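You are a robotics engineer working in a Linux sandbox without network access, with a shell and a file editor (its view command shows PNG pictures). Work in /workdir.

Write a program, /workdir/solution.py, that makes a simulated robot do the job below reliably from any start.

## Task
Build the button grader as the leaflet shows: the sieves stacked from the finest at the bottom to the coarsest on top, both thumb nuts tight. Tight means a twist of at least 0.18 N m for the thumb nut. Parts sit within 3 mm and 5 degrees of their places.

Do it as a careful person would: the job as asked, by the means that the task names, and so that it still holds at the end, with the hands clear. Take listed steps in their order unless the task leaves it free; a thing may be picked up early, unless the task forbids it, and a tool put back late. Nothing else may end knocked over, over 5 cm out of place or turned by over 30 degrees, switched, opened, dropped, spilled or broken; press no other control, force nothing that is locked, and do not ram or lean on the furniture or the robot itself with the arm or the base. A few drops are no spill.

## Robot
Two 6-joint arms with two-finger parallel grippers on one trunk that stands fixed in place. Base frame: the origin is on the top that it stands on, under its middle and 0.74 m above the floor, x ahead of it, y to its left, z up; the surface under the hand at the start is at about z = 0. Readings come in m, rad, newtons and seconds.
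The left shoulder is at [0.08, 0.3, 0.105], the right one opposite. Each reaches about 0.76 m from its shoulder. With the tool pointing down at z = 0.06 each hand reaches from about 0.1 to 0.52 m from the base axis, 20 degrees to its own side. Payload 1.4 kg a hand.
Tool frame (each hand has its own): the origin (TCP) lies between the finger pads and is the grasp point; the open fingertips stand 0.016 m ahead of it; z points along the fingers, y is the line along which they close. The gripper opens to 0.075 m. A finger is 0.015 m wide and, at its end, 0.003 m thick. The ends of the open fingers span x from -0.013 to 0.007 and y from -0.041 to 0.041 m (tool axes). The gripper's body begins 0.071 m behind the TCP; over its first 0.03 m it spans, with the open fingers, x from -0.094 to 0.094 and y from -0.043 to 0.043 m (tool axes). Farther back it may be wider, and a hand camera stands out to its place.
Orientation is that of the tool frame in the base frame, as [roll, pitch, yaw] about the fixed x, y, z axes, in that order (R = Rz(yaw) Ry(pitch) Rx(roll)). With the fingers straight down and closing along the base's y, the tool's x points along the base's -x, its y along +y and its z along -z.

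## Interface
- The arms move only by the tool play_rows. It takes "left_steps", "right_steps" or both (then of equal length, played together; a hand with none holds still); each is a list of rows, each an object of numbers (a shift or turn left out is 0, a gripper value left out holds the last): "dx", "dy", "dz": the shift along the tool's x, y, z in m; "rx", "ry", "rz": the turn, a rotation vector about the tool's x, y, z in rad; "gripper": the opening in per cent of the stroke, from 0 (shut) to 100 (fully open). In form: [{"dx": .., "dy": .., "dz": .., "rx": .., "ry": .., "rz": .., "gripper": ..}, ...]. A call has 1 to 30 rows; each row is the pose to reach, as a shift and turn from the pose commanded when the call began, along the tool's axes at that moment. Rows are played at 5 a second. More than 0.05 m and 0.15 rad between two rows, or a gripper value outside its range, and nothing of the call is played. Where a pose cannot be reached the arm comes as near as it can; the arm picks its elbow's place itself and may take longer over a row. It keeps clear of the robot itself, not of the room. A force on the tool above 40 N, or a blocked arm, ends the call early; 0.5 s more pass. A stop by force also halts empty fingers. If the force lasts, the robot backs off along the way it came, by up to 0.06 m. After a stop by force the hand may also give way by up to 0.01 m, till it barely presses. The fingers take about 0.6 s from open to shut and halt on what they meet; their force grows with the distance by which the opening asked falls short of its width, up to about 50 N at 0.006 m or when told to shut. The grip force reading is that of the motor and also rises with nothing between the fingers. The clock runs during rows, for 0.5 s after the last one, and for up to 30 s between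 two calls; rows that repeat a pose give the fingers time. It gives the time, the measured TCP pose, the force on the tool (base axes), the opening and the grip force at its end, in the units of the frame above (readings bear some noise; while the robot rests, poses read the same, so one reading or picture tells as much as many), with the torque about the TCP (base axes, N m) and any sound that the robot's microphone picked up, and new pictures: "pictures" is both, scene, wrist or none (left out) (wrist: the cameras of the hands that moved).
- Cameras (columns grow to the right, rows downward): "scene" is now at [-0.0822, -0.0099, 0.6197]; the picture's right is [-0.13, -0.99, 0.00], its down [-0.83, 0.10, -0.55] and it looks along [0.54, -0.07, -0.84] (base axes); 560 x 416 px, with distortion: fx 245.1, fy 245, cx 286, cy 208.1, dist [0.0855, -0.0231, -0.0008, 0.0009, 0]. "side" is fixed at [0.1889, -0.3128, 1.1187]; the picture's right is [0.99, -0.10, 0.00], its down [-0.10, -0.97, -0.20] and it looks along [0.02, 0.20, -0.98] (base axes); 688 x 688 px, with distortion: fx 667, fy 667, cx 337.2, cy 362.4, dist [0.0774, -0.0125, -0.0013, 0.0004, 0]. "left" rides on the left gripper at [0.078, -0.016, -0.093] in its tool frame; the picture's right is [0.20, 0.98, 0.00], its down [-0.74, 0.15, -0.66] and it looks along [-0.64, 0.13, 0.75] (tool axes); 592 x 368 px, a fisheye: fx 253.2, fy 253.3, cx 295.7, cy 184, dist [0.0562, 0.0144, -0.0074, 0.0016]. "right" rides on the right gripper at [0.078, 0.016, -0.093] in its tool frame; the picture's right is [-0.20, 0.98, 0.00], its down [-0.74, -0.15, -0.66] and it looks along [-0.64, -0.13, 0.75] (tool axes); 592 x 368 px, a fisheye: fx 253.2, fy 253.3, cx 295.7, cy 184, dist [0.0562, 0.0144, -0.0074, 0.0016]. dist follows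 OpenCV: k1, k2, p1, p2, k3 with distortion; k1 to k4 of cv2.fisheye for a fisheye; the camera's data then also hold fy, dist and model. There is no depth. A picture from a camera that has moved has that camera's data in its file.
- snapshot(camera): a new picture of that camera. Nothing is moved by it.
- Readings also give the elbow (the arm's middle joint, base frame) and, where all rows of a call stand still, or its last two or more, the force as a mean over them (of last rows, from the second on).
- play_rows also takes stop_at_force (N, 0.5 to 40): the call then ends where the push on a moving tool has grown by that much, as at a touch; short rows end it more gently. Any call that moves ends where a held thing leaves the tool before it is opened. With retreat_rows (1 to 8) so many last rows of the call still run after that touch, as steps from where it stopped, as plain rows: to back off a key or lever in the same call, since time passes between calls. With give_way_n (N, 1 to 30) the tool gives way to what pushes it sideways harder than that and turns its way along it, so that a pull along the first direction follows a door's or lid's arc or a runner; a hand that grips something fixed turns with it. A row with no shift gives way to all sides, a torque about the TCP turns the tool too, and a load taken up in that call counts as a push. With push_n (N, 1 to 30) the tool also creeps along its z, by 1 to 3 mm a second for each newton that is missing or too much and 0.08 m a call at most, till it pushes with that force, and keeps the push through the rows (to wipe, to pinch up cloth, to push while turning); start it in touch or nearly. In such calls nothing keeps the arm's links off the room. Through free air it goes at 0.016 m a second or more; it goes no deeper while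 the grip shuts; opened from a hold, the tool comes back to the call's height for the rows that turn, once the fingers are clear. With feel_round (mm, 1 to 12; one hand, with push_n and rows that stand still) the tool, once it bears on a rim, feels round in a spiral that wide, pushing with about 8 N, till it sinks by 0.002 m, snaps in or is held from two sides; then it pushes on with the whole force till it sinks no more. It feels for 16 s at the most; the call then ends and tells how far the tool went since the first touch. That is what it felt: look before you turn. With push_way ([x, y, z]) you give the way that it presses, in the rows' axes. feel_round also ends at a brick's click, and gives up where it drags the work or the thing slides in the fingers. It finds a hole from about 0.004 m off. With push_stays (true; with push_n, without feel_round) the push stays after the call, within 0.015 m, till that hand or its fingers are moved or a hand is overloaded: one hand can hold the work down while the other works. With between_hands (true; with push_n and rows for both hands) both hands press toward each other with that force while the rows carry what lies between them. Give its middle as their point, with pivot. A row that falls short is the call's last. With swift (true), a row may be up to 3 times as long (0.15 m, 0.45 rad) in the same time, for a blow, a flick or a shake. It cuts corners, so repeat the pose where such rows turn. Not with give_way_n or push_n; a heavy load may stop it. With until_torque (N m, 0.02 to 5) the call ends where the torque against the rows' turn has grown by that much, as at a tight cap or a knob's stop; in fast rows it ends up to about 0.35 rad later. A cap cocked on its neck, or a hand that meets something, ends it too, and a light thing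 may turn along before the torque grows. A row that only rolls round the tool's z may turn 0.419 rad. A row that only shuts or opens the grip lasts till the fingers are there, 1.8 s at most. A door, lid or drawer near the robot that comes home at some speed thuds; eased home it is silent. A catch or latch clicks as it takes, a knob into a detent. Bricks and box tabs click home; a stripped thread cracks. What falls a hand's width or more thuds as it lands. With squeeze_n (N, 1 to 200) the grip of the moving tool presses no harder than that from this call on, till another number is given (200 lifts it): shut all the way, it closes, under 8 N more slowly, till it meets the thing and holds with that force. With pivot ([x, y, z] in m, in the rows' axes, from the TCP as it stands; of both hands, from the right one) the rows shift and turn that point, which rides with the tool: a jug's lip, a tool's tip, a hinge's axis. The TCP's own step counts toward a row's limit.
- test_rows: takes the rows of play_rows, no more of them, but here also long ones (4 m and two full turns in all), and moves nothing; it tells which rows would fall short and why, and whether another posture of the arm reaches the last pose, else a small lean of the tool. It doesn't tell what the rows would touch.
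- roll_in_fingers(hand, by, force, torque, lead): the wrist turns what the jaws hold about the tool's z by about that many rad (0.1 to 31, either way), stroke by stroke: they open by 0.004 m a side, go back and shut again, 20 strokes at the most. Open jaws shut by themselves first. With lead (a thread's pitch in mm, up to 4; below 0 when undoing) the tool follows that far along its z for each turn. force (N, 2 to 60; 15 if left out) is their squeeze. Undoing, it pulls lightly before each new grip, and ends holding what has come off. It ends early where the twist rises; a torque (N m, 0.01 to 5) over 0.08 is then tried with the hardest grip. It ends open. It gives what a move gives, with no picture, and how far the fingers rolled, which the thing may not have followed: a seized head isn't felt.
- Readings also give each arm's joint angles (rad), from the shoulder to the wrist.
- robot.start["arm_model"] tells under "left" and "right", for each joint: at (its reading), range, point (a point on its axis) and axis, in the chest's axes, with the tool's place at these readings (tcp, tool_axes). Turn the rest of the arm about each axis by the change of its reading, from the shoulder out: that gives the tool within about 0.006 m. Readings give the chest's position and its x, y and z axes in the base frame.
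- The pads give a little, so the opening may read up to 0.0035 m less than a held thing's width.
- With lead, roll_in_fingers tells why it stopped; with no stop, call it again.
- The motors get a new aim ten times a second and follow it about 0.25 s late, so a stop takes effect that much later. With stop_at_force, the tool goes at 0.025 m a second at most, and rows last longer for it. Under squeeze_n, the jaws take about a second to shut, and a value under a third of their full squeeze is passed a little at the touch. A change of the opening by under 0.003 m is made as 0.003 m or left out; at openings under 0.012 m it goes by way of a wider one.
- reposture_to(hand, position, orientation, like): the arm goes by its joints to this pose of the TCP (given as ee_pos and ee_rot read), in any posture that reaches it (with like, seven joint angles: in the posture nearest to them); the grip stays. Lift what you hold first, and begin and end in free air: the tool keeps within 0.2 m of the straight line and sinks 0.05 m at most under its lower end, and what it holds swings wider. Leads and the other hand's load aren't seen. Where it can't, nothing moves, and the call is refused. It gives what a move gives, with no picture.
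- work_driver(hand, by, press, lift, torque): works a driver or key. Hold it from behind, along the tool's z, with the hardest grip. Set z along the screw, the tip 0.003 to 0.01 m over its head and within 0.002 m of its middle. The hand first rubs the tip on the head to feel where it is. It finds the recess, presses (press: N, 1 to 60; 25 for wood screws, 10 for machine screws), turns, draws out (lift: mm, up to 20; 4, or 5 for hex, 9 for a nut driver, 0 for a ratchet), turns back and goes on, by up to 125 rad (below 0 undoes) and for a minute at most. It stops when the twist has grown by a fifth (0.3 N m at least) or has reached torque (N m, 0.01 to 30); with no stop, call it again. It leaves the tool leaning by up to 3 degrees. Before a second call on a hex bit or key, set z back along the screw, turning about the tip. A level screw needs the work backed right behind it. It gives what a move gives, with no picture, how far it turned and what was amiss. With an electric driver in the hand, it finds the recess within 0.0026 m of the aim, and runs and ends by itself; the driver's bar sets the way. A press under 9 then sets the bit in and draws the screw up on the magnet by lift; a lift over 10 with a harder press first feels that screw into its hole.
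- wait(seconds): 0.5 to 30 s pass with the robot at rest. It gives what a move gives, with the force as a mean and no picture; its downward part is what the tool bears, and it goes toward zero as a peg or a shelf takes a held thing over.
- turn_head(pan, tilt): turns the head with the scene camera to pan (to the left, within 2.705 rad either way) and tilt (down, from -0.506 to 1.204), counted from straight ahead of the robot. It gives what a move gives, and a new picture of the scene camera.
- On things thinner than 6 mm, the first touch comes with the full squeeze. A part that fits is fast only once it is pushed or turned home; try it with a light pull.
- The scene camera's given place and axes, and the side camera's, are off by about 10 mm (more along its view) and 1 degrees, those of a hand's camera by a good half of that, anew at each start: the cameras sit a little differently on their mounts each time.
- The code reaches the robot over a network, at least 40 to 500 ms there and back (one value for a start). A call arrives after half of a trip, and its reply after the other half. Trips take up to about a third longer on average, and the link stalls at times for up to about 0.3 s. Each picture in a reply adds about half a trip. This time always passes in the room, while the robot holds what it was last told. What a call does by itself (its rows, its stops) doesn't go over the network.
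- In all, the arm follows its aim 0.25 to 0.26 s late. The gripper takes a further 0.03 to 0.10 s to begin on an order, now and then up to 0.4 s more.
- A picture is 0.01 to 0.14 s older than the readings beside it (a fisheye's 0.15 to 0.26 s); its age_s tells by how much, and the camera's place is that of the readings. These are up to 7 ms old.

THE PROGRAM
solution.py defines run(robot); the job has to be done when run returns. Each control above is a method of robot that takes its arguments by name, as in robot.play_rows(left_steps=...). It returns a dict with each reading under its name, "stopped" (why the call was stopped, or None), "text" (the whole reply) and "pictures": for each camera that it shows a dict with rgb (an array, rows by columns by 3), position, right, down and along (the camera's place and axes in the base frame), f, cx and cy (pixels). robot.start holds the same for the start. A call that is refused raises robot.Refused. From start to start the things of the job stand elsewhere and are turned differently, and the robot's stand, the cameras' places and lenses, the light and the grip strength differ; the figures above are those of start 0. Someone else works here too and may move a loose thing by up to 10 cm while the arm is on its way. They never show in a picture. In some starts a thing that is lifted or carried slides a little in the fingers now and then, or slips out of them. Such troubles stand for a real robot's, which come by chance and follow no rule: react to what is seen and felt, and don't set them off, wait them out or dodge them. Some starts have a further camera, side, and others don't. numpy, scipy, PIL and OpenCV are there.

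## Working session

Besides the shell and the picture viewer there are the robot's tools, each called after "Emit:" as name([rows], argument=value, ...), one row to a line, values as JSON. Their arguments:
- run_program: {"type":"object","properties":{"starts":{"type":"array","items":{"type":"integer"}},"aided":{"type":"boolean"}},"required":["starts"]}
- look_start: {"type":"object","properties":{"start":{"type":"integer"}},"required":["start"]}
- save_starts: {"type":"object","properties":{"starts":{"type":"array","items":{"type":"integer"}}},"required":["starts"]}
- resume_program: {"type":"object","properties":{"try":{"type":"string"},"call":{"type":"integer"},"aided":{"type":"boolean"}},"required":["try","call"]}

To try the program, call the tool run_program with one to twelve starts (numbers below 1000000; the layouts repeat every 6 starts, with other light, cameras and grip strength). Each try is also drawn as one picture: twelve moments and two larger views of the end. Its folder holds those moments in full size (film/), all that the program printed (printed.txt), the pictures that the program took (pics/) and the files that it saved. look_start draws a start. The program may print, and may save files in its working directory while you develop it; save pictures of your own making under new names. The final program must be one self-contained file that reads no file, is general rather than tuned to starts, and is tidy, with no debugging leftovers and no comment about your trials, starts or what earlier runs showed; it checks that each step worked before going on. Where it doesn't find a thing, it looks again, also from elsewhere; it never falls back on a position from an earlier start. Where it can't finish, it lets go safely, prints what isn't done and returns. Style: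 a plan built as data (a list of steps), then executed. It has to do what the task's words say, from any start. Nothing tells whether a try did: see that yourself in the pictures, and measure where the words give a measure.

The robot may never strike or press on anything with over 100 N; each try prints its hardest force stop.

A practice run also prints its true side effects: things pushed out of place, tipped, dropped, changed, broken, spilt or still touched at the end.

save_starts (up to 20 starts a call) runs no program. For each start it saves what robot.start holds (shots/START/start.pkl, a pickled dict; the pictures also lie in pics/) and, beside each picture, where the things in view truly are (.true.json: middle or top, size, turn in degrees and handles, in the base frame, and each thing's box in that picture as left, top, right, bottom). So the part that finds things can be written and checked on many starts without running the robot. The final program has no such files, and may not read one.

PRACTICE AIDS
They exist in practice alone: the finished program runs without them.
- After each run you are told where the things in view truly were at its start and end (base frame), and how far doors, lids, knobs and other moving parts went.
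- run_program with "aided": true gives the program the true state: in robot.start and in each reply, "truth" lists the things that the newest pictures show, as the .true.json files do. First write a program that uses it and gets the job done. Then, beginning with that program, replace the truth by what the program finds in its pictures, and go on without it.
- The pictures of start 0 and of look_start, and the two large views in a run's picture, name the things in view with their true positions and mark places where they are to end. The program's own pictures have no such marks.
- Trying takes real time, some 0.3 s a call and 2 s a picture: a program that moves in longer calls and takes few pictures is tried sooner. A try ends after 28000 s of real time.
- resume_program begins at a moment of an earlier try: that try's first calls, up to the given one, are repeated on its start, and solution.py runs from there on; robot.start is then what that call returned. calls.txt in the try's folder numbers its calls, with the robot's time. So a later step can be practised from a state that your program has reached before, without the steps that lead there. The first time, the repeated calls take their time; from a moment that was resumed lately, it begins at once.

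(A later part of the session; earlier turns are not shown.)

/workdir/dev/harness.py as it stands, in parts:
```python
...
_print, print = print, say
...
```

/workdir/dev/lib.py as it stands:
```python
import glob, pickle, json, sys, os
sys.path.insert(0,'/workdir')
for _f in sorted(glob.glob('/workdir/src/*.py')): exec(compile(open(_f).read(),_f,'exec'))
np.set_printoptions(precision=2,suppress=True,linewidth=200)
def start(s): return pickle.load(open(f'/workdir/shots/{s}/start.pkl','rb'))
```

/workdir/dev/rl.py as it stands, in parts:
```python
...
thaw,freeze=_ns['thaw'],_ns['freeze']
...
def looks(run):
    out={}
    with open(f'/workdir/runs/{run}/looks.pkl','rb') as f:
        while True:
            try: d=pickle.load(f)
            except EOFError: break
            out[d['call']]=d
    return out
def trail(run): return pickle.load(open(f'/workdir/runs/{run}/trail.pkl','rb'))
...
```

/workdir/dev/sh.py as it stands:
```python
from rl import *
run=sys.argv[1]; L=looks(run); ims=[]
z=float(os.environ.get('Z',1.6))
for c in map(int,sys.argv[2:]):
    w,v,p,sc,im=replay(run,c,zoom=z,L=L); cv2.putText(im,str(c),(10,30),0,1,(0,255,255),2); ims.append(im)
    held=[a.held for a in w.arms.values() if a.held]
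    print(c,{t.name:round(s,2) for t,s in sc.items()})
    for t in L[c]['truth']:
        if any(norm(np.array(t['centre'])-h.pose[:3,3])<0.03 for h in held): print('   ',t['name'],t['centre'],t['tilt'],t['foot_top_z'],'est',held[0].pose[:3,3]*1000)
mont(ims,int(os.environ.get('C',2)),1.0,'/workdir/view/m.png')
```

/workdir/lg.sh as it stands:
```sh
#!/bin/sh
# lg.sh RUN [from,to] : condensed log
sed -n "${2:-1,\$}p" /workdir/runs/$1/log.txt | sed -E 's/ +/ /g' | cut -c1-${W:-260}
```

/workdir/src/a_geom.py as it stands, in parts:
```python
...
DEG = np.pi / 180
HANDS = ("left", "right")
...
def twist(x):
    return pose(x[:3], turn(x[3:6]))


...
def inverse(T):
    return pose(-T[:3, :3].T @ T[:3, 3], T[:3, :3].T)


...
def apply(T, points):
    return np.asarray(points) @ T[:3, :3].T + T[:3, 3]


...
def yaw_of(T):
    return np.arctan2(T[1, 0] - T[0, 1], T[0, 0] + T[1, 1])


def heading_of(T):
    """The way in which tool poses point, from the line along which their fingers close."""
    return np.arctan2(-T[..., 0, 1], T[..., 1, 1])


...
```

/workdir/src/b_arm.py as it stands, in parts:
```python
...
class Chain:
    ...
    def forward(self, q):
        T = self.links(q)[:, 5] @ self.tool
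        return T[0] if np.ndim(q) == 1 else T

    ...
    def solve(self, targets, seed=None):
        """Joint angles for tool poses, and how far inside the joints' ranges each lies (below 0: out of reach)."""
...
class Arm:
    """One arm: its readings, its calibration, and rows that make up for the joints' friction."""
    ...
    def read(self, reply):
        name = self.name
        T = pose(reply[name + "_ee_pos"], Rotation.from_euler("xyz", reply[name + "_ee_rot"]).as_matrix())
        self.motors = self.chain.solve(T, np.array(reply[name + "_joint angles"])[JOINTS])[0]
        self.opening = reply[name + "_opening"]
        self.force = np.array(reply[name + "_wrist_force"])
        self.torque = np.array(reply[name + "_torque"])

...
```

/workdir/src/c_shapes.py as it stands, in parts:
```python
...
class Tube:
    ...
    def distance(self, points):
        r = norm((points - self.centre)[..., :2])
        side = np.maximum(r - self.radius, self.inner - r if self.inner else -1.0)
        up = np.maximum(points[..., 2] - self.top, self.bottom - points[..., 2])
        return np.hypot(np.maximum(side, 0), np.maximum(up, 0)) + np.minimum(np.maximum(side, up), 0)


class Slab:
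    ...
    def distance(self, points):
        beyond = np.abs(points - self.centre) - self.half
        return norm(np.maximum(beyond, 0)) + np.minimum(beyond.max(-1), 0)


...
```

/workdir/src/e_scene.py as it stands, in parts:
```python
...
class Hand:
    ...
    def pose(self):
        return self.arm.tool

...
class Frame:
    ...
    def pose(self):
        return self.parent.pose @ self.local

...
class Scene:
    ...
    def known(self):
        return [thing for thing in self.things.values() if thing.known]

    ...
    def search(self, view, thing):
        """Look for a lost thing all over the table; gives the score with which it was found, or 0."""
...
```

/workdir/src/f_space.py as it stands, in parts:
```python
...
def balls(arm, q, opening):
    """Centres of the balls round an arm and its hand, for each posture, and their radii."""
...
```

```bash
cd /workdir && for s in 6 7 8 9 10 11; do echo == $s; W=200 ./lg.sh 025_start$s | python3 -c "
import sys,re
cur=''
for l in sys.stdin:
    if 'STEP' in l:
        m=re.search(r'STEP (\S+) (.*) t=(\d+)',l); cur+=f'\n{m[1]} t={m[3]} '
    elif ' chose ' in l: p=l.split(); cur+=f'<{p[4][0]}{180-float(p[5]):.0f}>'
    elif ' hover ' in l: cur+='h'
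    elif ' tried ' in l: cur+=' T'+l.split()[3]+' '
    elif ' started ' in l: cur+=' S'+l.split()[3]+' '
    elif ' sits ' in l: cur+=' sits'+l.split('sits')[1].strip()+' '
    elif 'Trying' in l: cur+=' !! '
    elif 'STOPPED' in l: cur+=' STOP '
print(cur[:2600])
"; done
```

```text
== 6

0 t=0 
1 t=12 
2 t=25 
3 t=71 <r30>h sits[-0.6 -0.2 -0.1] 0.29 0.15 0.82 
4 t=121 <l25>hhhh sits[0.6 0.5 0.2] 0.2 0.35 0.84 
5 t=185 <r25>hh sits[-0.3 0.5 -0.1] 0.22 0.09 0.75 
6 t=253 <l25> !! <l25>h sits[-0.9 1.3 2.0] 3.87 5.33 0.83  !! <r40>hh sits[0.3 1.2 0.5] 0.33 0.73 0.81 
7 t=369 <r25>hh sits[-0.3 0.1 -0.6] 0.42 -0.22 0.76 
8 t=423 <l25>h sits[-0.2 0.3 -0.5] 0.27 -0.24 0.84 
9 t=478 <l25>hhhhhhh sits[-0.3 -0.1 -0.1] 0.16 0.04 0.8 
10 t=562 <r30>hhh sits[0.5 1.1 0.8] 0.03 0.82 0.85 
11 t=620 <l40>hhh T-2.81  sits[-0.3 0.2 0.9] 0.33 1.15 0.85 
12 t=696 <l30>hhhhhhh T-6.5  sits[-0.1 0.3 0.5] 1.26 0.79 0.76 
13 t=786 <r40>hhhh T-1.24 hhhhhhhh T-6.51  sits[0.1 0.4 0.5] 1.62 0.85 0.95 
14 t=905 <l35>hhh S7.68  sits[-0.2 -0.3 -0.2] 1.67 0.28 0.96 
15 t=966 <r40>hhhh S7.68  sits[-0.1 -0.1 -0.4] 1.25 -0.02 0.95 
16 t=1030  STOP 
17 t=1482 
18 t=2009 
== 7

0 t=0 
1 t=12 
2 t=24 
3 t=65 <r25>hhhhhhhhhhhh !! <r15>hhh sits[0.8 0.1 1.0] 1.13 2.0 0.77 
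4 t=210 <l30> !! <l30>hhhhhhhhhhhh !! <l25>hhhhhhhhh sits[ 0.1 -1.9 2.2] 3.47 5.26 0.86  !! <r50>hhh sits[-0.9 1.0 -0.0] 0.55 0.46 1.0 
5 t=457 <r30>hh sits[-0.6 0.5 1.2] 5.34 5.86 0.58  !! <r30>hh sits[0.8 0.2 0.3] 0.17 0.41 0.73 
6 t=553 <l30>hhh sits[-0.4 0.5 0.1] 0.36 0.37 0.84 
7 t=615 <r25>h sits[-0.0 -0.0 -0.6] 0.19 -0.48 0.75 
8 t=663 <l25>hh sits[ 1.0 -1.0 -0.4] 0.23 -0.17 0.91 
9 t=722 <l25>hh sits[ 0.9 -1.9 -1.1] 0.15 -0.96 0.74 
10 t=778 <r25>hhh sits[-0.6 -0.7 0.9] 0.15 1.07 0.83 
11 t=839 <r40>hh T-2.19  sits[ 0.2 -0.4 0.4] 0.32 0.72 0.85 
12 t=892 <l35>hh T-1.17 hhhhhhhhhh T-1.81  sits[-0.9 -0.5 0.3] 0.73 0.45 0.96 
13 t=1009 <r35>hhh T0.7 h T0.87 hh T-0.16 h T-1.86  sits[0.8 0.0 0.6] 1.72 0.93 0.84 
14 t=1107 <l40>hh S7.62  sits[ 0.1 -0.3 -0.3] 1.64 0.16 0.94 
15 t=1159 <r40>hhhh S8.75  sits[3.0 1.5 1.4] 9.79 4.07 0.81  !! <r50>hhh S11.13 hhhhh S11.1 hh S11.0 hhh S11.12  !!  !!  !!  !!  !!  !! 
None t=1359  !!  !!  !!  !!  !!  !!  !! 
== 8

0 t=0 
1 t=13 
2 t=26 
3 t=71 <r30>hh sits[ 0.5 0.1 -0.1] 0.09 -0.01 0.72 
4 t=128 <l30>hhhhh sits[ 2.0 -0.5 2.8] 4.45 6.67 0.9  !! <r30>hhh sits[-0.9 1.7 0.2] 0.91 0.96 0.81 
5 t=275 <r30>h sits[-0.4 0.5 -0.3] 0.16 -0.14 0.71 
6 t=327 <l25>hhhhh sits[ 1.6 -1.0 -0.1] 0.17 0.03 0.91 
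7 t=404 <r25>h sits[-0.1 -0.2 0.0] 0.27 0.24 0.78 
8 t=459 <l25>hhh sits[ 1.5 -0.4 -0.6] 0.16 -0.47 0.86 
9 t=528 <l30>hhhhhhhhh sits[ 0.4 -0.9 -0.5] 0.32 -0.2 0.74 
10 t=623 <r25>hhh sits[0.5 0.6 0.8] 0.21 0.96 0.8 
11 t=683 <l40>hh T0.04 hh T1.04 hhhhhh T-4.61  sits[-0.3 -0.8 0.1] 0.27 0.31 0.91 
12 t=806 <l35>hhhhh T-7.2  sits[ 0.5 -0.2 0.5] 1.13 0.74 1.0 
13 t=888 <r40>hhh T-1.13 hhh T-4.46  sits[ 0.6 -0.6 0.6] 1.64 0.97 1.0 
14 t=988 <l40>hhh S8.14  sits[ 0.5 -0.2 -0.0] 1.76 0.44 0.9 
15 t=1052 <r40> !! <r40> STOP  !! <r40>hh S8.66  sits[0.1 1.4 1.1] 0.78 1.34 0.93 
16 t=1211 
17 t=1652  STOP  !! 
18 t=2264 
== 9

0 t=0 
1 t=12 
2 t=25 
3 t=67 <r25>h sits[ 1.0 0.9 -0.1] 0.11 0.01 0.75 
4 t=115 <l30>hhh sits[-0.1 0.1 0.1] 0.28 0.32 0.8 
5 t=177 <r25>hhhhhhhh sits[-1.7 1.0 0.1] 0.21 0.28 0.78 
6 t=273 <l25>hhh sits[ 0.4 -0.5 -0.1] 0.07 -0.04 0.85 
7 t=337 <r25>hh sits[-0.7 0.6 -0.9] 0.36 -0.56 0.81 
8 t=391 <l25>hh sits[ 0.3 1.4 -0.2] 0.28 0.0 0.81 
9 t=452 <l30>hhhhhhhhhhhh !! <l35>hhhhhhhhhhhh sits[ 0.5 -3.4 2.7] 6.13 8.07 0.72  !! <r25>hh sits[-0.2 0.5 0.1] 0.19 0.3 0.77 
10 t=702 <r30>hh sits[ 0.8 -0.5 0.9] 0.1 1.03 0.78 
11 t=750 <r40>hh T-5.46  sits[0.6 1.2 0.2] 0.74 0.87 0.9 
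12 t=811 <l35>hhh T-2.28  sits[0.0 0.0 0.0] 0.0 0.0 0.43  !!  !! <l40> !! <l40> !! <l40> !! <l40> !!  !! 
None t=1528 
== 10

0 t=0 
1 t=14 
2 t=29 
3 t=79 <l30>hh sits[-0.2 0.1 -0.1] 0.41 0.29 0.81 
4 t=136 <l30>h sits[-0.3 0.4 -0.1] 0.46 0.25 0.82 
5 t=200 <r30>hhhh sits[ 0.6 -0.6 -0.1] 0.19 0.04 0.75 
6 t=272 <l30>h sits[-0.7 0.8 0.2] 0.38 0.5 0.87 
7 t=337 <r30>hh sits[-0.4 0.4 -0.1] 0.23 0.11 0.76 
8 t=406 <l25>hhhh sits[ 0.0 -0.5 -0.4] 0.2 -0.19 0.81 
9 t=489 <l25>hh sits[-1.1 1.1 -0.6] 0.12 -0.51 0.77 
10 t=548 <r40>hhhhhhhhhhhh sits[0.9 0.3 0.4] 0.69 1.02 0.84 
11 t=671 <l45>hh T-5.24  sits[-0.1 0.4 0.4] 0.93 1.24 0.87 
12 t=746 <l30>hhh T-8.13  sits[-0.2 0.6 0.4] 0.82 0.54 0.74 
13 t=826 <r40>hh T0.67 hh T1.09 hh T1.15 hhh T1.15 hh T1.13 h T0.9 hhhhhh T1.14  !! <r40>hhhh T2.14 hh T1.51 hh T1.32 hhhh T1.05 hhhhhhh T1.8 hh T1.44 hhh T1.21  !! <r40>hhh T1.37 hh T1.39 hh T1.46 hhhhhh T1.53 hh T1.28 hh T2.33 hh T1.13  !! <r45>hhh T-1.83  sits[-0.0 -1.0 0.9] 1.39 1.21 1.0 
14 t=1594 <l40>hhh S10.77 hhh S8.34  sits[0.2 0.1 0.3] 1.42 0.68 0.94 
15 t=1708 <r40>hhhhhhhhhhhh !!  !!  !!  !!  !!  !!  !! 
None t=1827  !!  !!  !!  !!  !!  !!  !! 
== 11

0 t=0 
1 t=12 
2 t=24 
3 t=68 <r30>hh sits[-0.8 0.4 -0.1] 0.5 0.37 0.71 
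4 t=116 <l30> !! <l30>hh sits[0.5 1.1 0.2] 0.03 0.21 0.8 
5 t=182 <r25> STOP  !! <r35>hhhhhhhhhh sits[-1.5 -1.1 -0.3] 0.23 -0.11 0.73 
6 t=295 <l25>hhh sits[ 0.5 -0.2 0.3] 0.08 0.41 0.85 
7 t=352 <r25>hh sits[-2.1 -0.2 -0.4] 0.05 -0.41 0.78 
8 t=408 <l25>hhh sits[-2.0 0.6 -0.2] 0.3 0.05 0.87 
9 t=467 <l25>h sits[-2.2 0.4 -0.1] 0.19 0.07 0.76 
10 t=516 <r35>hh sits[-1.0 -0.1 0.5] 0.27 0.7 0.83 
11 t=566 <l45>hhh T0.97 hh T3.47 hhh T-1.65 h T-1.53 hhh T0.02 hhhh T-1.61 hh T-0.21  !! <r45>hhhh T-6.52  sits[0.9 0.4 0.2] 0.33 0.47 0.95 
12 t=803 <l35>hhh T-2.15  sits[ 0.6 -0.8 0.3] 1.01 0.47 0.73 
13 t=871 <r35>h T-6.76  sits[ 0.2 -0.8 0.4] 1.45 0.68 0.77 
14 t=931 <l40>hh S6.84  sits[ 0.1 -0.4 -1.2] 1.3 -0.88 0.91 
15 t=981 <r40>hhh S7.72  sits[0.5 0.3 0.2] 0.99 0.43 0.94 
16 t=1042 
17 t=1460 
18 t=1988 
```

```bash
cd /workdir && cat dev/nd.py; python3 dev/nd.py 025_start7 58 92 right; python3 dev/nd.py 025_start7 174 200 left; python3 dev/nd.py 025_start9 318 340 left
```

```text
from rl import *
np.set_printoptions(precision=2,floatmode='fixed',suppress=True,linewidth=240)
run,a,b,hand=sys.argv[1],int(sys.argv[2]),int(sys.argv[3]),sys.argv[4]
L=looks(run); cs=[c for c in sorted(L) if a<=c<=b]; last=None
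for c in cs:
    if c+1 in L: continue
    w,v,p,sc,im=replay(run,c,zoom=1,L=L); arm=w.arms[hand]
    q=np.array([arm.motors,arm.slack,arm.play,arm.joints])/DEG
    if last is None: print('q',q[0],'low',arm.chain.low/DEG,'high',arm.chain.high/DEG); print(arm.chain.jacobian(arm.joints)[1][0]*np.r_[[17.45]*3,1,1,1][:,None])
    else: print(c,'dm',q[0]-last[0],'dsl',q[1]-last[1],'dpl',q[2]-last[2],'dheld',twist_of(inverse(loc)@arm.held.local)*np.r_[[1000]*3,[57.3]*3])
    last=q; loc=arm.held.local
q [ 40.52   2.01 120.83  35.00  71.00 -39.41] low [-148.00  -88.00    2.00  -88.00    2.00 -118.00] high [173.00 118.00 175.00  88.00 178.00 118.00]
[[-3.84 -0.78 -4.27 -3.17  1.99 -0.76]
 [ 3.99 -0.67 -3.67 -2.72 -2.15  0.10]
 [ 0.00 -5.18 -4.99 -0.83 -0.29 -0.01]
 [ 0.00 -0.65 -0.65 -0.65 -0.72  0.07]
 [ 0.00  0.76  0.76  0.76 -0.62  0.41]
 [ 1.00  0.00  0.00  0.00 -0.33 -0.91]]
63 dm [-0.05  0.42 -0.16  0.27 -0.16 -0.12] dsl [0.05 0.00 0.00 0.00 0.00 0.00] dpl [-0.02 -0.01  0.04  0.01  0.08  0.07] dheld [-0.02 -0.01  0.07 -0.01  0.02 -0.00]
67 dm [ 0.07  0.04 -0.04  0.02 -0.01 -0.14] dsl [-0.07  0.00  0.00  0.00  0.00  0.00] dpl [ 0.03 -0.02 -0.00  0.01 -0.01 -0.05] dheld [-0.02  0.04  0.01  0.04 -0.00 -0.01]
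71 dm [ 0.02  0.07 -0.03  0.00 -0.05 -0.15] dsl [-0.02  0.00  0.00  0.00  0.00  0.00] dpl [-0.04 -0.07  0.03 -0.03 -0.00  0.02] dheld [-0.01 -0.02 -0.03 -0.01  0.05  0.01]
75 dm [ 0.08  0.07 -0.08  0.06 -0.06 -0.05] dsl [-0.08  0.00  0.00  0.00  0.00  0.00] dpl [ 0.05 -0.01  0.02 -0.02  0.03  0.03] dheld [-0.05  0.01  0.01  0.03  0.02 -0.01]
79 dm [ 0.00  0.06 -0.08  0.04 -0.01  0.10] dsl [-0.00  0.00  0.00  0.00  0.00  0.00] dpl [-0.03 -0.02  0.03 -0.02  0.03  0.02] dheld [-0.01  0.01 -0.01 -0.02  0.02  0.00]
83 dm [-0.09  0.47 -0.55  0.58 -0.11 -0.24] dsl [0.09 0.00 0.00 0.00 0.00 0.00] dpl [-0.02  0.01 -0.02  0.08  0.04  0.02] dheld [-0.01  0.02  0.02  0.00 -0.00  0.01]
87 dm [-0.05  1.30 -0.30  0.22 -1.53 -0.46] dsl [0.05 0.00 0.00 0.00 0.00 0.00] dpl [ 0.07  0.01 -0.04  0.09  0.03  0.14] dheld [ 0.12 -0.04 -0.02 -0.02 -0.09 -0.01]
91 dm [ 0.16 -0.11 -0.01 -0.02  0.09 -0.41] dsl [-0.16  0.00  0.00  0.00  0.00  0.00] dpl [-0.37 -0.20  0.25 -0.35 -1.01 -0.38] dheld [ 0.01  0.03 -0.04  0.06  0.02  0.04]
q [70.35 16.60 98.84 38.46 92.99  1.82] low [-148.00  -88.00    2.00  -88.00    2.00 -118.00] high [173.00 118.00 175.00  88.00 178.00 118.00]
[[-6.75 -0.20 -1.55 -1.26  2.73 -0.71]
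 [-2.37  0.61  4.80  3.90  0.97 -0.29]
 [-0.00 -6.81 -5.45 -1.15  0.16 -0.03]
 [ 0.00  0.95  0.95  0.95  0.28 -0.21]
 [ 0.00  0.31  0.31  0.31 -0.85  0.39]
 [-1.00  0.00  0.00  0.00  0.44  0.90]]
179 dm [ 0.04  0.01  0.08  0.62 -0.67 -0.26] dsl [-0.04  0.00  0.00  0.00  0.00  0.00] dpl [-0.01 -0.01 -0.00  0.04 -0.12  0.02] dheld [-0.04 -0.05  0.06  0.01 -0.01 -0.00]
183 dm [ 0.09  0.06 -0.10 -0.12  0.34 -0.03] dsl [-0.09  0.00  0.00  0.00  0.00  0.00] dpl [ 0.00 -0.02  0.03 -0.04 -0.04  0.05] dheld [-0.04 -0.03  0.05 -0.04 -0.03 -0.01]
187 dm [ 0.03 -0.06  0.01  0.03 -0.09 -0.44] dsl [-0.03  0.00  0.00  0.00  0.00  0.00] dpl [-0.00  0.03  0.01 -0.02 -0.03 -0.04] dheld [-0.04  0.00 -0.04 -0.02  0.06  0.00]
191 dm [-0.06 -0.00 -0.00  0.01 -0.02  0.20] dsl [0.06 0.00 0.00 0.00 0.00 0.00] dpl [-0.01 -0.00  0.01 -0.01 -0.00  0.05] dheld [-0.04  0.02 -0.02  0.02  0.04 -0.00]
195 dm [ 0.01  0.07  0.01 -0.65  0.07  0.11] dsl [-0.01  0.00  0.00  0.00  0.00  0.00] dpl [ 0.01 -0.04 -0.00  0.00 -0.03 -0.04] dheld [ 0.06 -0.01  0.05 -0.01 -0.07  0.01]
199 dm [-0.06  0.01  0.03  0.14  0.03  0.31] dsl [0.06 0.00 0.00 0.00 0.00 0.00] dpl [-0.00 -0.01  0.00  0.03 -0.02 -0.01] dheld [ 0.04 -0.04  0.03  0.01 -0.06 -0.00]
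q [69.52 18.17 68.43 69.02 91.24  9.39] low [-148.00  -88.00    2.00  -88.00    2.00 -118.00] high [173.00 118.00 175.00  88.00 178.00 118.00]
[[-6.86  0.54 -0.93 -1.36  2.76 -0.68]
 [-2.27 -1.53  2.61  3.83  0.90 -0.35]
 [-0.00 -6.87 -5.48 -1.27 -0.13  0.06]
 [ 0.00  0.94  0.94  0.94  0.30 -0.14]
 [ 0.00  0.33  0.33  0.33 -0.83  0.44]
 [-1.00  0.00 -0.00 -0.00  0.46  0.89]]
322 dm [ 0.04 -0.01 -0.04  0.00 -0.19 -0.70] dsl [-0.04  0.00  0.00  0.00  0.00  0.00] dpl [ 0.00  0.02 -0.01  0.03 -0.14 -0.03] dheld [-0.14 -0.13  0.01  0.04  0.03  0.00]
326 dm [ 0.01  0.02 -0.08  0.07 -0.00 -0.25] dsl [-0.01  0.00  0.00  0.00  0.00  0.00] dpl [ 0.03  0.00 -0.01 -0.02  0.03 -0.00] dheld [-0.05 -0.08  0.04 -0.04  0.01 -0.00]
330 dm [-0.10  0.01 -0.04 -0.06  0.19  0.01] dsl [0.10 0.00 0.00 0.00 0.00 0.00] dpl [ 0.01 -0.02  0.00  0.02  0.05 -0.07] dheld [ 0.01 -0.01 -0.00 -0.05 -0.03  0.01]
334 dm [-0.01  0.08 -0.16  0.08  0.04  0.10] dsl [0.01 0.00 0.00 0.00 0.00 0.00] dpl [ 0.02 -0.01 -0.00 -0.01 -0.02 -0.05] dheld [-0.02 -0.03  0.00  0.01  0.00  0.01]
338 dm [-0.00  0.01 -0.09  0.05 -0.09  0.41] dsl [0.00 0.00 0.00 0.00 0.00 0.00] dpl [-0.02  0.00  0.02 -0.02  0.06  0.09] dheld [-0.01 -0.04  0.02 -0.00 -0.00 -0.00]
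```

```bash
cd /workdir && cat > dev/nj.py <<'EOF'
from rl import *
np.set_printoptions(precision=2,floatmode='fixed',suppress=True,linewidth=240)
run,a,b,hand=sys.argv[1],int(sys.argv[2]),int(sys.argv[3]),sys.argv[4]
L=looks(run); w=thaw(L[min(L)]['state']); arm=w.arms[hand]; T=trail(run)
cmd=None; prev=None
# rebuild commanded pose from the state saved at looks
for c,name,kw,r in T:
    if c in L:
        x=thaw(L[c]['state']).arms[hand] if a-12<=c<=b else None
        if x is not None: cmd=x.motors+x.lag; prev=x.motors
    if name=='play_rows' and hand+'_steps' in kw and cmd is not None and c<=b:
        S=arm.chain.forward(cmd); rows=kw[hand+'_steps']
        P=np.array([S@twist(np.array([row[k] for k in ('dx','dy','dz','rx','ry','rz')])) for row in rows])
        q=arm.chain.solve(P,cmd)[0]; arm.read(r)
        if c>=a: print(c,len(rows),'lag0',(cmd-prev)/DEG,'peak',(q[min(1,len(q)-1)]-prev)/DEG,'end',(q[-1]-prev)/DEG,'moved',(arm.motors-prev)/DEG,'F',arm.force.round(0),r.get('stopped') or '')
        cmd=q[-1]; prev=arm.motors
EOF
python3 dev/nj.py 025_start7 56 84 right; echo; python3 dev/nj.py 025_start7 173 196 left; echo;  python3 dev/nj.py 025_start9 318 336 left
```

```text
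57 5 lag0 [ 0.30 -1.02  0.72 -0.87  0.72  0.63] peak [ 0.30  1.26  2.04 -2.81 -1.26  0.86] end [-0.83  2.15  4.15 -5.82 -1.68  1.13] moved [-0.30  0.74  2.89 -4.14 -0.31  0.61] F [0.00 0.00 3.00] 
60 4 lag0 [-0.57  1.11  1.04 -1.33 -1.47  0.44] peak [-0.00  2.50  0.00  2.40 -2.14 -1.63] end [-0.00  0.90  0.00  0.16 -0.20 -0.27] moved [ 0.10  0.41 -0.16  0.30 -0.18 -0.19] F [-2.00 -1.00 -0.00] 
61 4 lag0 [-0.10  0.48  0.16 -0.15 -0.01 -0.08] peak [-0.00  2.57  0.00 -0.00  0.00 -0.00] end [-0.00  0.63  0.00  0.00 -0.00 -0.00] moved [-0.16  0.02 -0.02  0.02 -0.02 -0.05] F [-2.00 -1.00  1.00] 
64 4 lag0 [ 0.15  0.63 -0.00  0.03 -0.03 -0.07] peak [ 0.00  2.86  0.00 -0.00 -2.16 -1.68] end [ 0.00  0.64  0.00 -0.00 -0.20 -0.30] moved [ 0.00  0.03 -0.04  0.04 -0.04 -0.11] F [-2.00 -0.00  1.00] 
65 4 lag0 [-0.00  0.60  0.04 -0.04 -0.16 -0.19] peak [ 0.00  3.07  0.00 -0.00 -2.23 -1.73] end [ 0.00  0.63  0.00 -0.00 -0.19 -0.26] moved [ 0.07  0.01 -0.01 -0.03  0.03 -0.03] F [-3.00 -2.00 -0.00] 
68 4 lag0 [-0.07  0.62  0.01  0.03 -0.22 -0.23] peak [ 0.00  3.22  0.00 -0.00 -2.39 -1.81] end [ 0.00  0.67  0.00 -0.00 -0.23 -0.24] moved [ 0.01  0.03 -0.01 -0.01 -0.02 -0.05] F [-2.00 -2.00  0.00] 
69 4 lag0 [-0.01  0.64  0.01  0.01 -0.22 -0.19] peak [ 0.00  3.20  0.00 -0.00 -2.47 -1.86] end [ 0.00  0.65  0.00 -0.00 -0.23 -0.23] moved [ 0.01  0.04 -0.02  0.01 -0.03 -0.10] F [-2.00 -1.00  0.00] 
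72 4 lag0 [-0.01  0.61  0.02 -0.01 -0.20 -0.12] peak [ 0.00  3.23  0.00 -0.00 -2.47  0.00] end [ 0.00  0.69  0.00 -0.00 -0.17  0.00] moved [ 0.12 -0.01 -0.01 -0.02  0.05  0.12] F [-1.00 -1.00  1.00] 
73 4 lag0 [-0.12  0.71  0.01  0.02 -0.22 -0.12] peak [ 0.00  3.24  0.00 -0.00 -2.63 -1.85] end [ 0.00  0.71  0.00 -0.00 -0.28 -0.28] moved [-0.05  0.08 -0.07  0.08 -0.10 -0.17] F [-2.00 -2.00  1.00] 
76 4 lag0 [ 0.05  0.63  0.07 -0.08 -0.17 -0.11] peak [ 0.00  3.23  0.00 -0.00 -2.60 -1.80] end [ 0.00  0.69  0.00 -0.00 -0.23 -0.22] moved [ 0.01 -0.05  0.03 -0.04 -0.11 -0.07] F [-1.00 -2.00  2.00] 
77 4 lag0 [-0.01  0.74 -0.03  0.04 -0.12 -0.16] peak [-0.00  3.23  0.00 -0.00  0.00  1.75] end [-0.00  0.70  0.00 -0.00 -0.00  0.14] moved [-0.01  0.11 -0.12  0.08  0.10  0.17] F [-2.00 -2.00  0.00] 
80 4 lag0 [ 0.01  0.59  0.12 -0.08 -0.10 -0.03] peak [ 0.00  3.24  0.00 -0.00 -2.56 -1.90] end [ 0.00  0.71  0.00 -0.00 -0.28 -0.37] moved [ 0.03  0.12 -0.14  0.13  0.04 -0.11] F [-3.00 -2.00  0.00] 
81 4 lag0 [-0.03  0.59  0.14 -0.13 -0.33 -0.26] peak [ 0.00  3.23  0.00 -0.00 -2.76 -1.99] end [ 0.00  0.69  0.00 -0.00 -0.36 -0.35] moved [-0.13  0.35 -0.40  0.42 -0.16 -0.13] F [-3.00 -1.00  0.00] 
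84 4 lag0 [ 0.13  0.35  0.41 -0.44 -0.20 -0.22] peak [ 0.00  3.23  0.00 -0.00 -2.78 -2.25] end [-0.00  0.70  0.00 -0.00 -0.35 -0.59] moved [-0.03  0.32 -0.37  0.40 -0.03 -0.24] F [-2.00 -1.00  0.00] 

173 5 lag0 [ 0.41 -0.28  0.90 -1.16  0.82  0.80] peak [ 0.41 -1.03  2.28 -2.81 -1.55  1.06] end [-0.81 -1.30  4.90 -5.82 -2.56  1.57] moved [-0.57 -0.05  3.68 -4.66 -1.43  0.66] F [ 1.00 -5.00  3.00] 
176 4 lag0 [-0.15 -1.13  0.90 -0.99 -0.78  0.94] peak [ 0.00 -2.05  0.00  2.92 -2.50  0.00] end [-0.00 -0.48 -0.00  0.51 -0.59 -0.00] moved [ 0.10  0.07 -0.07  0.38 -0.27 -0.06] F [-1.00  1.00  0.00] 
177 4 lag0 [-0.10 -0.55  0.07  0.13 -0.31  0.06] peak [ 0.00 -2.41  0.00  2.70 -2.45 -1.41] end [-0.00 -0.51 -0.00  0.22 -0.34 -0.12] moved [-0.06 -0.07  0.13  0.26 -0.40 -0.20] F [0.00 0.00 0.00] 
180 4 lag0 [ 0.06 -0.45 -0.15 -0.02  0.05  0.09] peak [ 0.00 -2.62  0.00 -2.61  2.07 -1.45] end [ 0.00 -0.52 -0.00 -0.20  0.13 -0.21] moved [ 0.07  0.04 -0.09 -0.24  0.31 -0.20] F [ 0.00  0.00 -1.00] 
181 4 lag0 [-0.07 -0.56  0.09  0.04 -0.18 -0.01] peak [ 0.00 -2.82  0.00  2.22 -1.99  1.42] end [ 0.00 -0.50 -0.00  0.10 -0.14  0.17] moved [ 0.02  0.02 -0.04  0.14  0.02  0.17] F [-1.00  0.00 -0.00] 
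184 4 lag0 [-0.02 -0.53  0.02 -0.01 -0.17 -0.00] peak [-0.00 -2.98  0.00 -0.00 -2.05 -1.47] end [-0.00 -0.50 -0.00  0.00 -0.13 -0.21] moved [ 0.02 -0.05  0.00  0.04 -0.06 -0.24] F [-0.00  1.00 -1.00] 
185 4 lag0 [-0.02 -0.44 -0.00 -0.04 -0.08  0.03] peak [-0.00 -3.02  0.00 -0.00 -2.01 -1.47] end [-0.00 -0.45 -0.00  0.00 -0.12 -0.22] moved [ 0.01 -0.01  0.01 -0.01 -0.04 -0.20] F [-0.00  0.00 -1.00] 
188 4 lag0 [-0.01 -0.45 -0.01  0.01 -0.08 -0.02] peak [ 0.00 -3.09  0.00 -0.00 -0.00  1.53] end [-0.00 -0.51  0.00 -0.00 -0.00  0.26] moved [ 0.01  0.00 -0.01  0.01  0.05  0.11] F [-0.00  1.00 -1.00] 
189 4 lag0 [-0.01 -0.51  0.01 -0.01 -0.05  0.15] peak [ 0.00 -3.08  0.00 -0.00 -0.00  1.72] end [-0.00 -0.50  0.00 -0.00 -0.00  0.35] moved [-0.07 -0.00  0.00  0.00 -0.07  0.09] F [ 0.00 -1.00 -1.00] 
192 4 lag0 [ 0.07 -0.50 -0.00 -0.00  0.07  0.26] peak [-0.00 -3.11  0.00 -0.00  0.00 -0.00] end [ 0.00 -0.53  0.00 -0.00  0.00  0.00] moved [-0.01 -0.00  0.03 -0.02  0.05  0.09] F [ 0.00  1.00 -2.00] 
193 4 lag0 [ 0.01 -0.52 -0.03  0.02 -0.05 -0.09] peak [ 0.00 -3.09  0.00 -2.13 -0.00  1.67] end [-0.00 -0.51  0.00 -0.08 -0.00  0.21] moved [ 0.02  0.07 -0.03 -0.61  0.02  0.01] F [-1.00  2.00 -0.00] 
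196 4 lag0 [-0.02 -0.58  0.01  0.55 -0.02  0.20] peak [ 0.00 -3.10  0.00  2.64 -0.00  1.74] end [-0.00 -0.52  0.00  0.55 -0.00  0.20] moved [-0.00 -0.05  0.09  0.02  0.05  0.10] F [ 0.00 -0.00  2.00] 

319 4 lag0 [ 0.01  0.48 -0.18 -0.00 -0.20 -0.43] peak [ 0.00  2.45  0.00 -0.00 -2.84 -2.13] end [ 0.00  0.29  0.00 -0.00 -0.38 -1.14] moved [-0.03  0.05 -0.12  0.10 -0.32 -0.44] F [-1.00  1.00 -2.00] 
320 4 lag0 [ 0.03  0.24  0.12 -0.10 -0.06 -0.71] peak [ 0.00  2.50  0.00 -0.00 -0.00 -2.20] end [ 0.00  0.31  0.00 -0.00  0.00 -0.66] moved [ 0.07 -0.08  0.12 -0.12  0.13 -0.26] F [ 1.00 -2.00 -0.00] 
323 4 lag0 [-0.07  0.38 -0.08  0.10 -0.13 -0.40] peak [ 0.00  2.62  0.00 -0.00 -0.00 -2.20] end [-0.00  0.33 -0.00  0.00 -0.00 -0.43] moved [-0.02 -0.01 -0.01  0.02 -0.01 -0.02] F [ 1.00 -3.00 -0.00] 
324 4 lag0 [ 0.02  0.34  0.01 -0.02  0.01 -0.41] peak [ 0.00  2.69  0.00 -0.00 -0.00 -2.36] end [-0.00  0.35 -0.00  0.00 -0.00 -0.44] moved [ 0.03  0.03 -0.07  0.05  0.01 -0.24] F [ 2.00 -3.00 -1.00] 
327 4 lag0 [-0.03  0.32  0.07 -0.05 -0.01 -0.21] peak [ 0.00  2.76  0.00 -0.00 -0.00 -2.13] end [ 0.00  0.38  0.00 -0.00  0.00 -0.21] moved [-0.01  0.01 -0.04  0.02 -0.05 -0.11] F [ 1.00 -1.00 -1.00] 
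328 4 lag0 [ 0.01  0.37  0.04 -0.02  0.05 -0.10] peak [-0.00  2.83  0.00 -0.00  1.98 -0.00] end [-0.00  0.39  0.00 -0.00  0.09 -0.00] moved [-0.08 -0.04  0.08 -0.12  0.25  0.13] F [ 0.00  2.00 -4.00] 
331 4 lag0 [ 0.09  0.39  0.00  0.08 -0.15 -0.12] peak [ 0.00  2.95  0.00 -0.00 -2.16  0.00] end [-0.00  0.43  0.00 -0.00 -0.17 -0.00] moved [-0.05  0.03 -0.01 -0.01  0.03  0.06] F [-0.00  1.00 -4.00] 
332 4 lag0 [ 0.05  0.40  0.01  0.01 -0.20 -0.06] peak [ 0.00  2.99  0.00 -0.00 -2.28  0.00] end [-0.00  0.42  0.00 -0.00 -0.18 -0.00] moved [ 0.02  0.02 -0.05  0.03  0.01  0.02] F [-1.00  3.00 -4.00] 
335 4 lag0 [-0.04  0.36  0.14 -0.09 -0.20 -0.04] peak [ 0.00  3.04  0.00 -0.00 -2.10  1.73] end [ 0.00  0.46  0.00 -0.00 -0.11  0.15] moved [ 0.04 -0.12  0.13 -0.16 -0.08  0.39] F [ 1.00 -3.00  2.00] 
336 4 lag0 [-0.04  0.59 -0.13  0.16 -0.02 -0.24] peak [ 0.00  3.09  0.00 -0.00 -0.00 -1.42] end [-0.00  0.51  0.00 -0.00 -0.00 -0.09] moved [-0.04  0.12 -0.19  0.18 -0.01  0.03] F [-0.00 -2.00  1.00] 
```

```bash
cd /workdir && cat > dev/fr.py <<'EOF'
from rl import *
np.set_printoptions(precision=2,floatmode='fixed',suppress=True,linewidth=240)
# rebuild the true commanded pose through the whole trail
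out={}
for run in sys.argv[1:]:
    L=looks(run); w=thaw(L[min(L)]['state']); T=trail(run)
    st=pickle.load(open(f"/workdir/shots/{run.split('start')[1]}/start.pkl",'rb'))
    for hand in HANDS:
        arm=Arm(hand,st); cmd=arm.motors.copy(); prev=arm.motors.copy(); rec=[]
        for c,name,kw,r in T:
            if hand+'_ee_pos' not in r: continue
            arm.read(r)
            if name=='play_rows' and hand+'_steps' in kw:
                S=arm.chain.forward(cmd); rows=kw[hand+'_steps']
                P=np.array([S@twist(np.array([row[k] for k in ('dx','dy','dz','rx','ry','rz')])) for row in rows])
                q=[]; seed=cmd
                for p in P: seed=arm.chain.solve(p,seed)[0]; q.append(seed)
                q=np.array(q)
                rec.append(dict(c=c,q=q,cmd=cmd,prev=prev,now=arm.motors.copy(),kw={k:v for k,v in kw.items() if 'steps' not in k},stop=r.get('stopped')))
                cmd=arm.motors.copy() if r.get('stopped') else q[-1]
            prev=arm.motors.copy()
        out[run,hand]=rec
pickle.dump(out,open('/workdir/dev/fr.pkl','wb'))
EOF
time python3 dev/fr.py 025_start6 025_start7 025_start8 025_start9 025_start10 025_start11
cat > dev/fr2.py <<'EOF'
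import pickle,numpy as np
np.set_printoptions(precision=2,floatmode='fixed',suppress=True,linewidth=240)
D=np.pi/180
out=pickle.load(open('/workdir/dev/fr.pkl','rb'))
for k,rec in out.items():
    pos=[[] for _ in range(6)]; neg=[[] for _ in range(6)]
    for r in rec:
        if len(r['q'])<6 or r['stop'] or r['c']>650: continue
        d=(r['q'][-1]-r['q'][-5])/D; lag=(r['q'][-1]-r['now'])/D
        for j in range(6):
            if abs(d[j])>2: (pos if d[j]>0 else neg)[j].append(lag[j])
    P=np.array([np.median(p) for p in pos]); N=np.array([np.median(p) for p in neg])
    print(k,'F',(P-N)/2,'mid',(P+N)/2,'sd',np.array([np.std(p) for p in pos]))
EOF
python3 dev/fr2.py
```

```text
('025_start6', 'left') F [0.34 0.94 1.05 1.55 1.38 0.97] mid [-0.03  0.02 -0.29 -0.15 -0.09 -0.08] sd [0.17 0.34 0.40 0.24 0.09 0.21]
('025_start6', 'right') F [0.40 0.96 1.19 1.27 1.13 1.18] mid [ 0.03 -0.13 -0.28 -0.26  0.04  0.00] sd [0.15 0.26 0.23 0.28 0.25 0.76]
('025_start7', 'left') F [0.35 0.96 1.17 1.48 1.21 0.92] mid [-0.05 -0.20 -0.19 -0.19 -0.08 -0.10] sd [0.31 0.44 0.31 0.24 0.29 0.41]
('025_start7', 'right') F [0.56 1.09 1.08 1.50 1.25 1.16] mid [ 0.01 -0.14 -0.27 -0.12  0.13  0.05] sd [0.18 0.16 0.27 0.22 0.42 0.24]
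('025_start8', 'left') F [0.49 1.03 1.19 1.50 0.80 1.11] mid [-0.01 -0.08 -0.36 -0.11  0.03 -0.07] sd [0.26 0.22 0.34 0.87 0.21 0.34]
('025_start8', 'right') F [0.32 0.97 1.19 1.70 1.08 1.05] mid [-0.04 -0.12 -0.44 -0.11  0.08 -0.05] sd [0.27 0.35 0.32 0.26 0.22 0.69]
('025_start9', 'left') F [0.44 1.13 1.13 1.64 1.19 1.11] mid [-0.03  0.05 -0.32 -0.10  0.09  0.06] sd [0.25 0.25 0.30 0.21 0.42 0.24]
('025_start9', 'right') F [0.48 1.06 1.19 1.53 1.27 1.03] mid [-0.02 -0.23 -0.25 -0.06  0.02  0.04] sd [0.18 0.29 0.27 0.24 0.31 0.18]
('025_start10', 'left') F [0.39 1.00 1.24 1.53 1.13 1.07] mid [-0.09 -0.11 -0.22 -0.18 -0.09 -0.07] sd [0.16 0.28 0.27 0.25 0.17 0.20]
('025_start10', 'right') F [0.40 0.99 1.20 1.60 1.02 1.19] mid [-0.03  0.02 -0.18 -0.18  0.12 -0.04] sd [0.17 0.49 0.33 0.37 0.29 0.25]
('025_start11', 'left') F [1.26 1.16 1.34 1.45 1.43 0.82] mid [ 0.92 -0.67  0.02  0.02 -0.19  1.04] sd [1.11 0.95 1.14 0.97 0.64 1.26]
('025_start11', 'right') F [0.54 1.13 1.28 1.55 1.45 1.11] mid [ 0.02 -0.20 -0.16 -0.29  0.06  0.05] sd [0.14 0.34 0.24 0.12 0.20 0.24]
real	0m25.680s
user	0m24.821s
sys	0m0.451s
```

```bash
cd /workdir && cat > dev/gp.py <<'EOF'
from rl import *
np.set_printoptions(precision=0,floatmode='fixed',suppress=True,linewidth=240)
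run,hand=sys.argv[1:3]; L=looks(run)
for c in map(int,sys.argv[3:]):
    w=thaw(L[c]['state']); arm=w.arms[hand]
    C,R=balls(arm,arm.joints,arm.opening); C=C[0]
    res=[]
    for t in w.scene.known():
        if t is arm.held: continue
        d=t.shape.distance(apply(inverse(t.pose),C))-R
        k=d.argmin(); res.append((d[k]*1000,t.name,k,apply(inverse(arm.tool),C[k])*1000,R[k]*1000,C[k]*1000))
    for r in sorted(res,key=lambda r:r[0])[:2]: print(c,f'{r[0]:.1f}',*r[1:])
    if arm.held: print('   held gap to base',w.base.shape.distance(apply(inverse(w.base.pose)@arm.held.pose,arm.held.shape.corners)).min()*1000, 'heading',heading_of(arm.tool)/DEG,'q',arm.joints/DEG, 'base',w.base.pose[:3,3]*1000,yaw_of(w.base.pose)/DEG)
EOF
python3 dev/gp.py 025_start7 right 67 79 91 137; python3 dev/gp.py 025_start7 left 183 211 258; python3 dev/gp.py 025_start9 left 330 346 403; python3 dev/sh.py 025_start7 79 211
```

```text
67 14.8 base 47 [ 4. -3. 13.] 3.0 [292. -79.  31.]
67 81.2 green 0 [229. 200. -93.] 50.0 [  60. -300.   30.]
   held gap to base 6.884834152336194 heading 82.81161724887149 q [ 41.   2. 121.  37.  74. -40.] base [241. -71.   0.] 82.73607677235096
79 15.1 base 47 [ 4. -3. 13.] 3.0 [292. -78.  32.]
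79 81.2 green 0 [230. 200. -92.] 50.0 [  60. -300.   30.]
   held gap to base 7.144452254935073 heading 82.90275882134969 q [ 41.   3. 121.  37.  74. -40.] base [241. -70.   0.] 82.76429735512478
91 11.2 base 47 [ 4. -3. 13.] 3.0 [289. -75.  27.]
91 81.2 green 0 [229. 203. -89.] 50.0 [  60. -300.   30.]
   held gap to base 3.70583058820404 heading 84.28077540383907 q [ 41.   4. 120.  38.  72. -41.] base [241. -70.   0.] 82.79195805028871
137 13.4 base 71 [-83.  30. -82.] 14.0 [264. -17. 145.]
137 80.8 green 0 [244. 194. -49.] 50.0 [  60. -300.   30.]
   held gap to base 5.1350995150791965 heading 81.72138694810255 q [ 45.   8. 113.  47.  82. -36.] base [240. -71.   0.] 82.65613808272397
183 9.6 base 41 [-84.  14. -61.] 13.000000000000002 [ 222. -127.  159.]
183 16.3 pan 47 [ 4. -3. 13.] 3.0 [193. -88.  54.]
   held gap to base 23.230379535057104 heading -68.12671961989702 q [72. 17. 99. 38. 94.  3.] base [241. -71.   0.] 82.39859976623619
211 9.9 base 41 [-84.  14. -61.] 13.000000000000002 [ 221. -127.  159.]
211 16.0 pan 47 [ 4. -3. 13.] 3.0 [192. -88.  53.]
   held gap to base 23.099571543515957 heading -68.56574966424246 q [72. 17. 99. 38. 94.  2.] base [241. -71.   0.] 82.44143081602505
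258 13.4 base 19 [ -98.   52. -166.] 38.0 [ 229. -103.  256.]
258 15.0 pan 47 [ 4. -3. 13.] 3.0 [195. -46.  52.]
   held gap to base 22.128158736940055 heading -112.71646218232316 q [ 67.  17.  97.  52.  77. -44.] base [240. -70.   0.] 82.43587779596943
330 27.7 orange 22 [ 4.  3. 13.] 3.0 [193. -94. 185.]
330 42.2 base 37 [-55.  11. -43.] 11.0 [ 218. -112.  261.]
   held gap to base 29.06002596421071 heading -64.0495663914453 q [70. 18. 69. 66. 89.  8.] base [237. -76.   0.] 85.0373956105957
346 28.3 orange 22 [ 4.  3. 13.] 3.0 [193. -95. 186.]
346 42.3 base 37 [-55.  11. -43.] 11.0 [ 218. -112.  262.]
   held gap to base 29.002616038858044 heading -63.67338298214001 q [70. 18. 69. 66. 89.  8.] base [237. -76.   0.] 85.04380565342926
403 25.4 orange 22 [ 4.  3. 13.] 3.0 [191. -82. 183.]
403 39.5 base 82 [ -5.  30. -82.] 14.0 [218. -32. 264.]
   held gap to base 27.741514149283006 heading -79.70433301952382 q [67. 10. 81. 57. 79. -7.] base [237. -76.   0.] 84.94906784276486
79 {'base': np.float64(0.48), 'orange': np.float64(0.51), 'red': np.float64(0.47), 'bar': np.float64(0.9), 'pan': np.float64(0.91)}
    catch pan [0.249, -0.068, 0.029] 1 [0.014, 0.043] est [241.5 -70.1  19.5]
211 {'base': np.float64(0.74), 'yellow': np.float64(0.83), 'green': np.float64(0.91), 'blue': np.float64(0.9), 'bar': np.float64(0.88), 'pan': np.float64(0.57), 'right nut': np.float64(0.91)}
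    catch pan [0.247, -0.065, 0.022] 0 [0.009, 0.035] est [242.1 -68.5  39.0]
    sieve [0.246, -0.064, 0.055] 5 [0.034, 0.076] est [242.1 -68.5  39.0]
```

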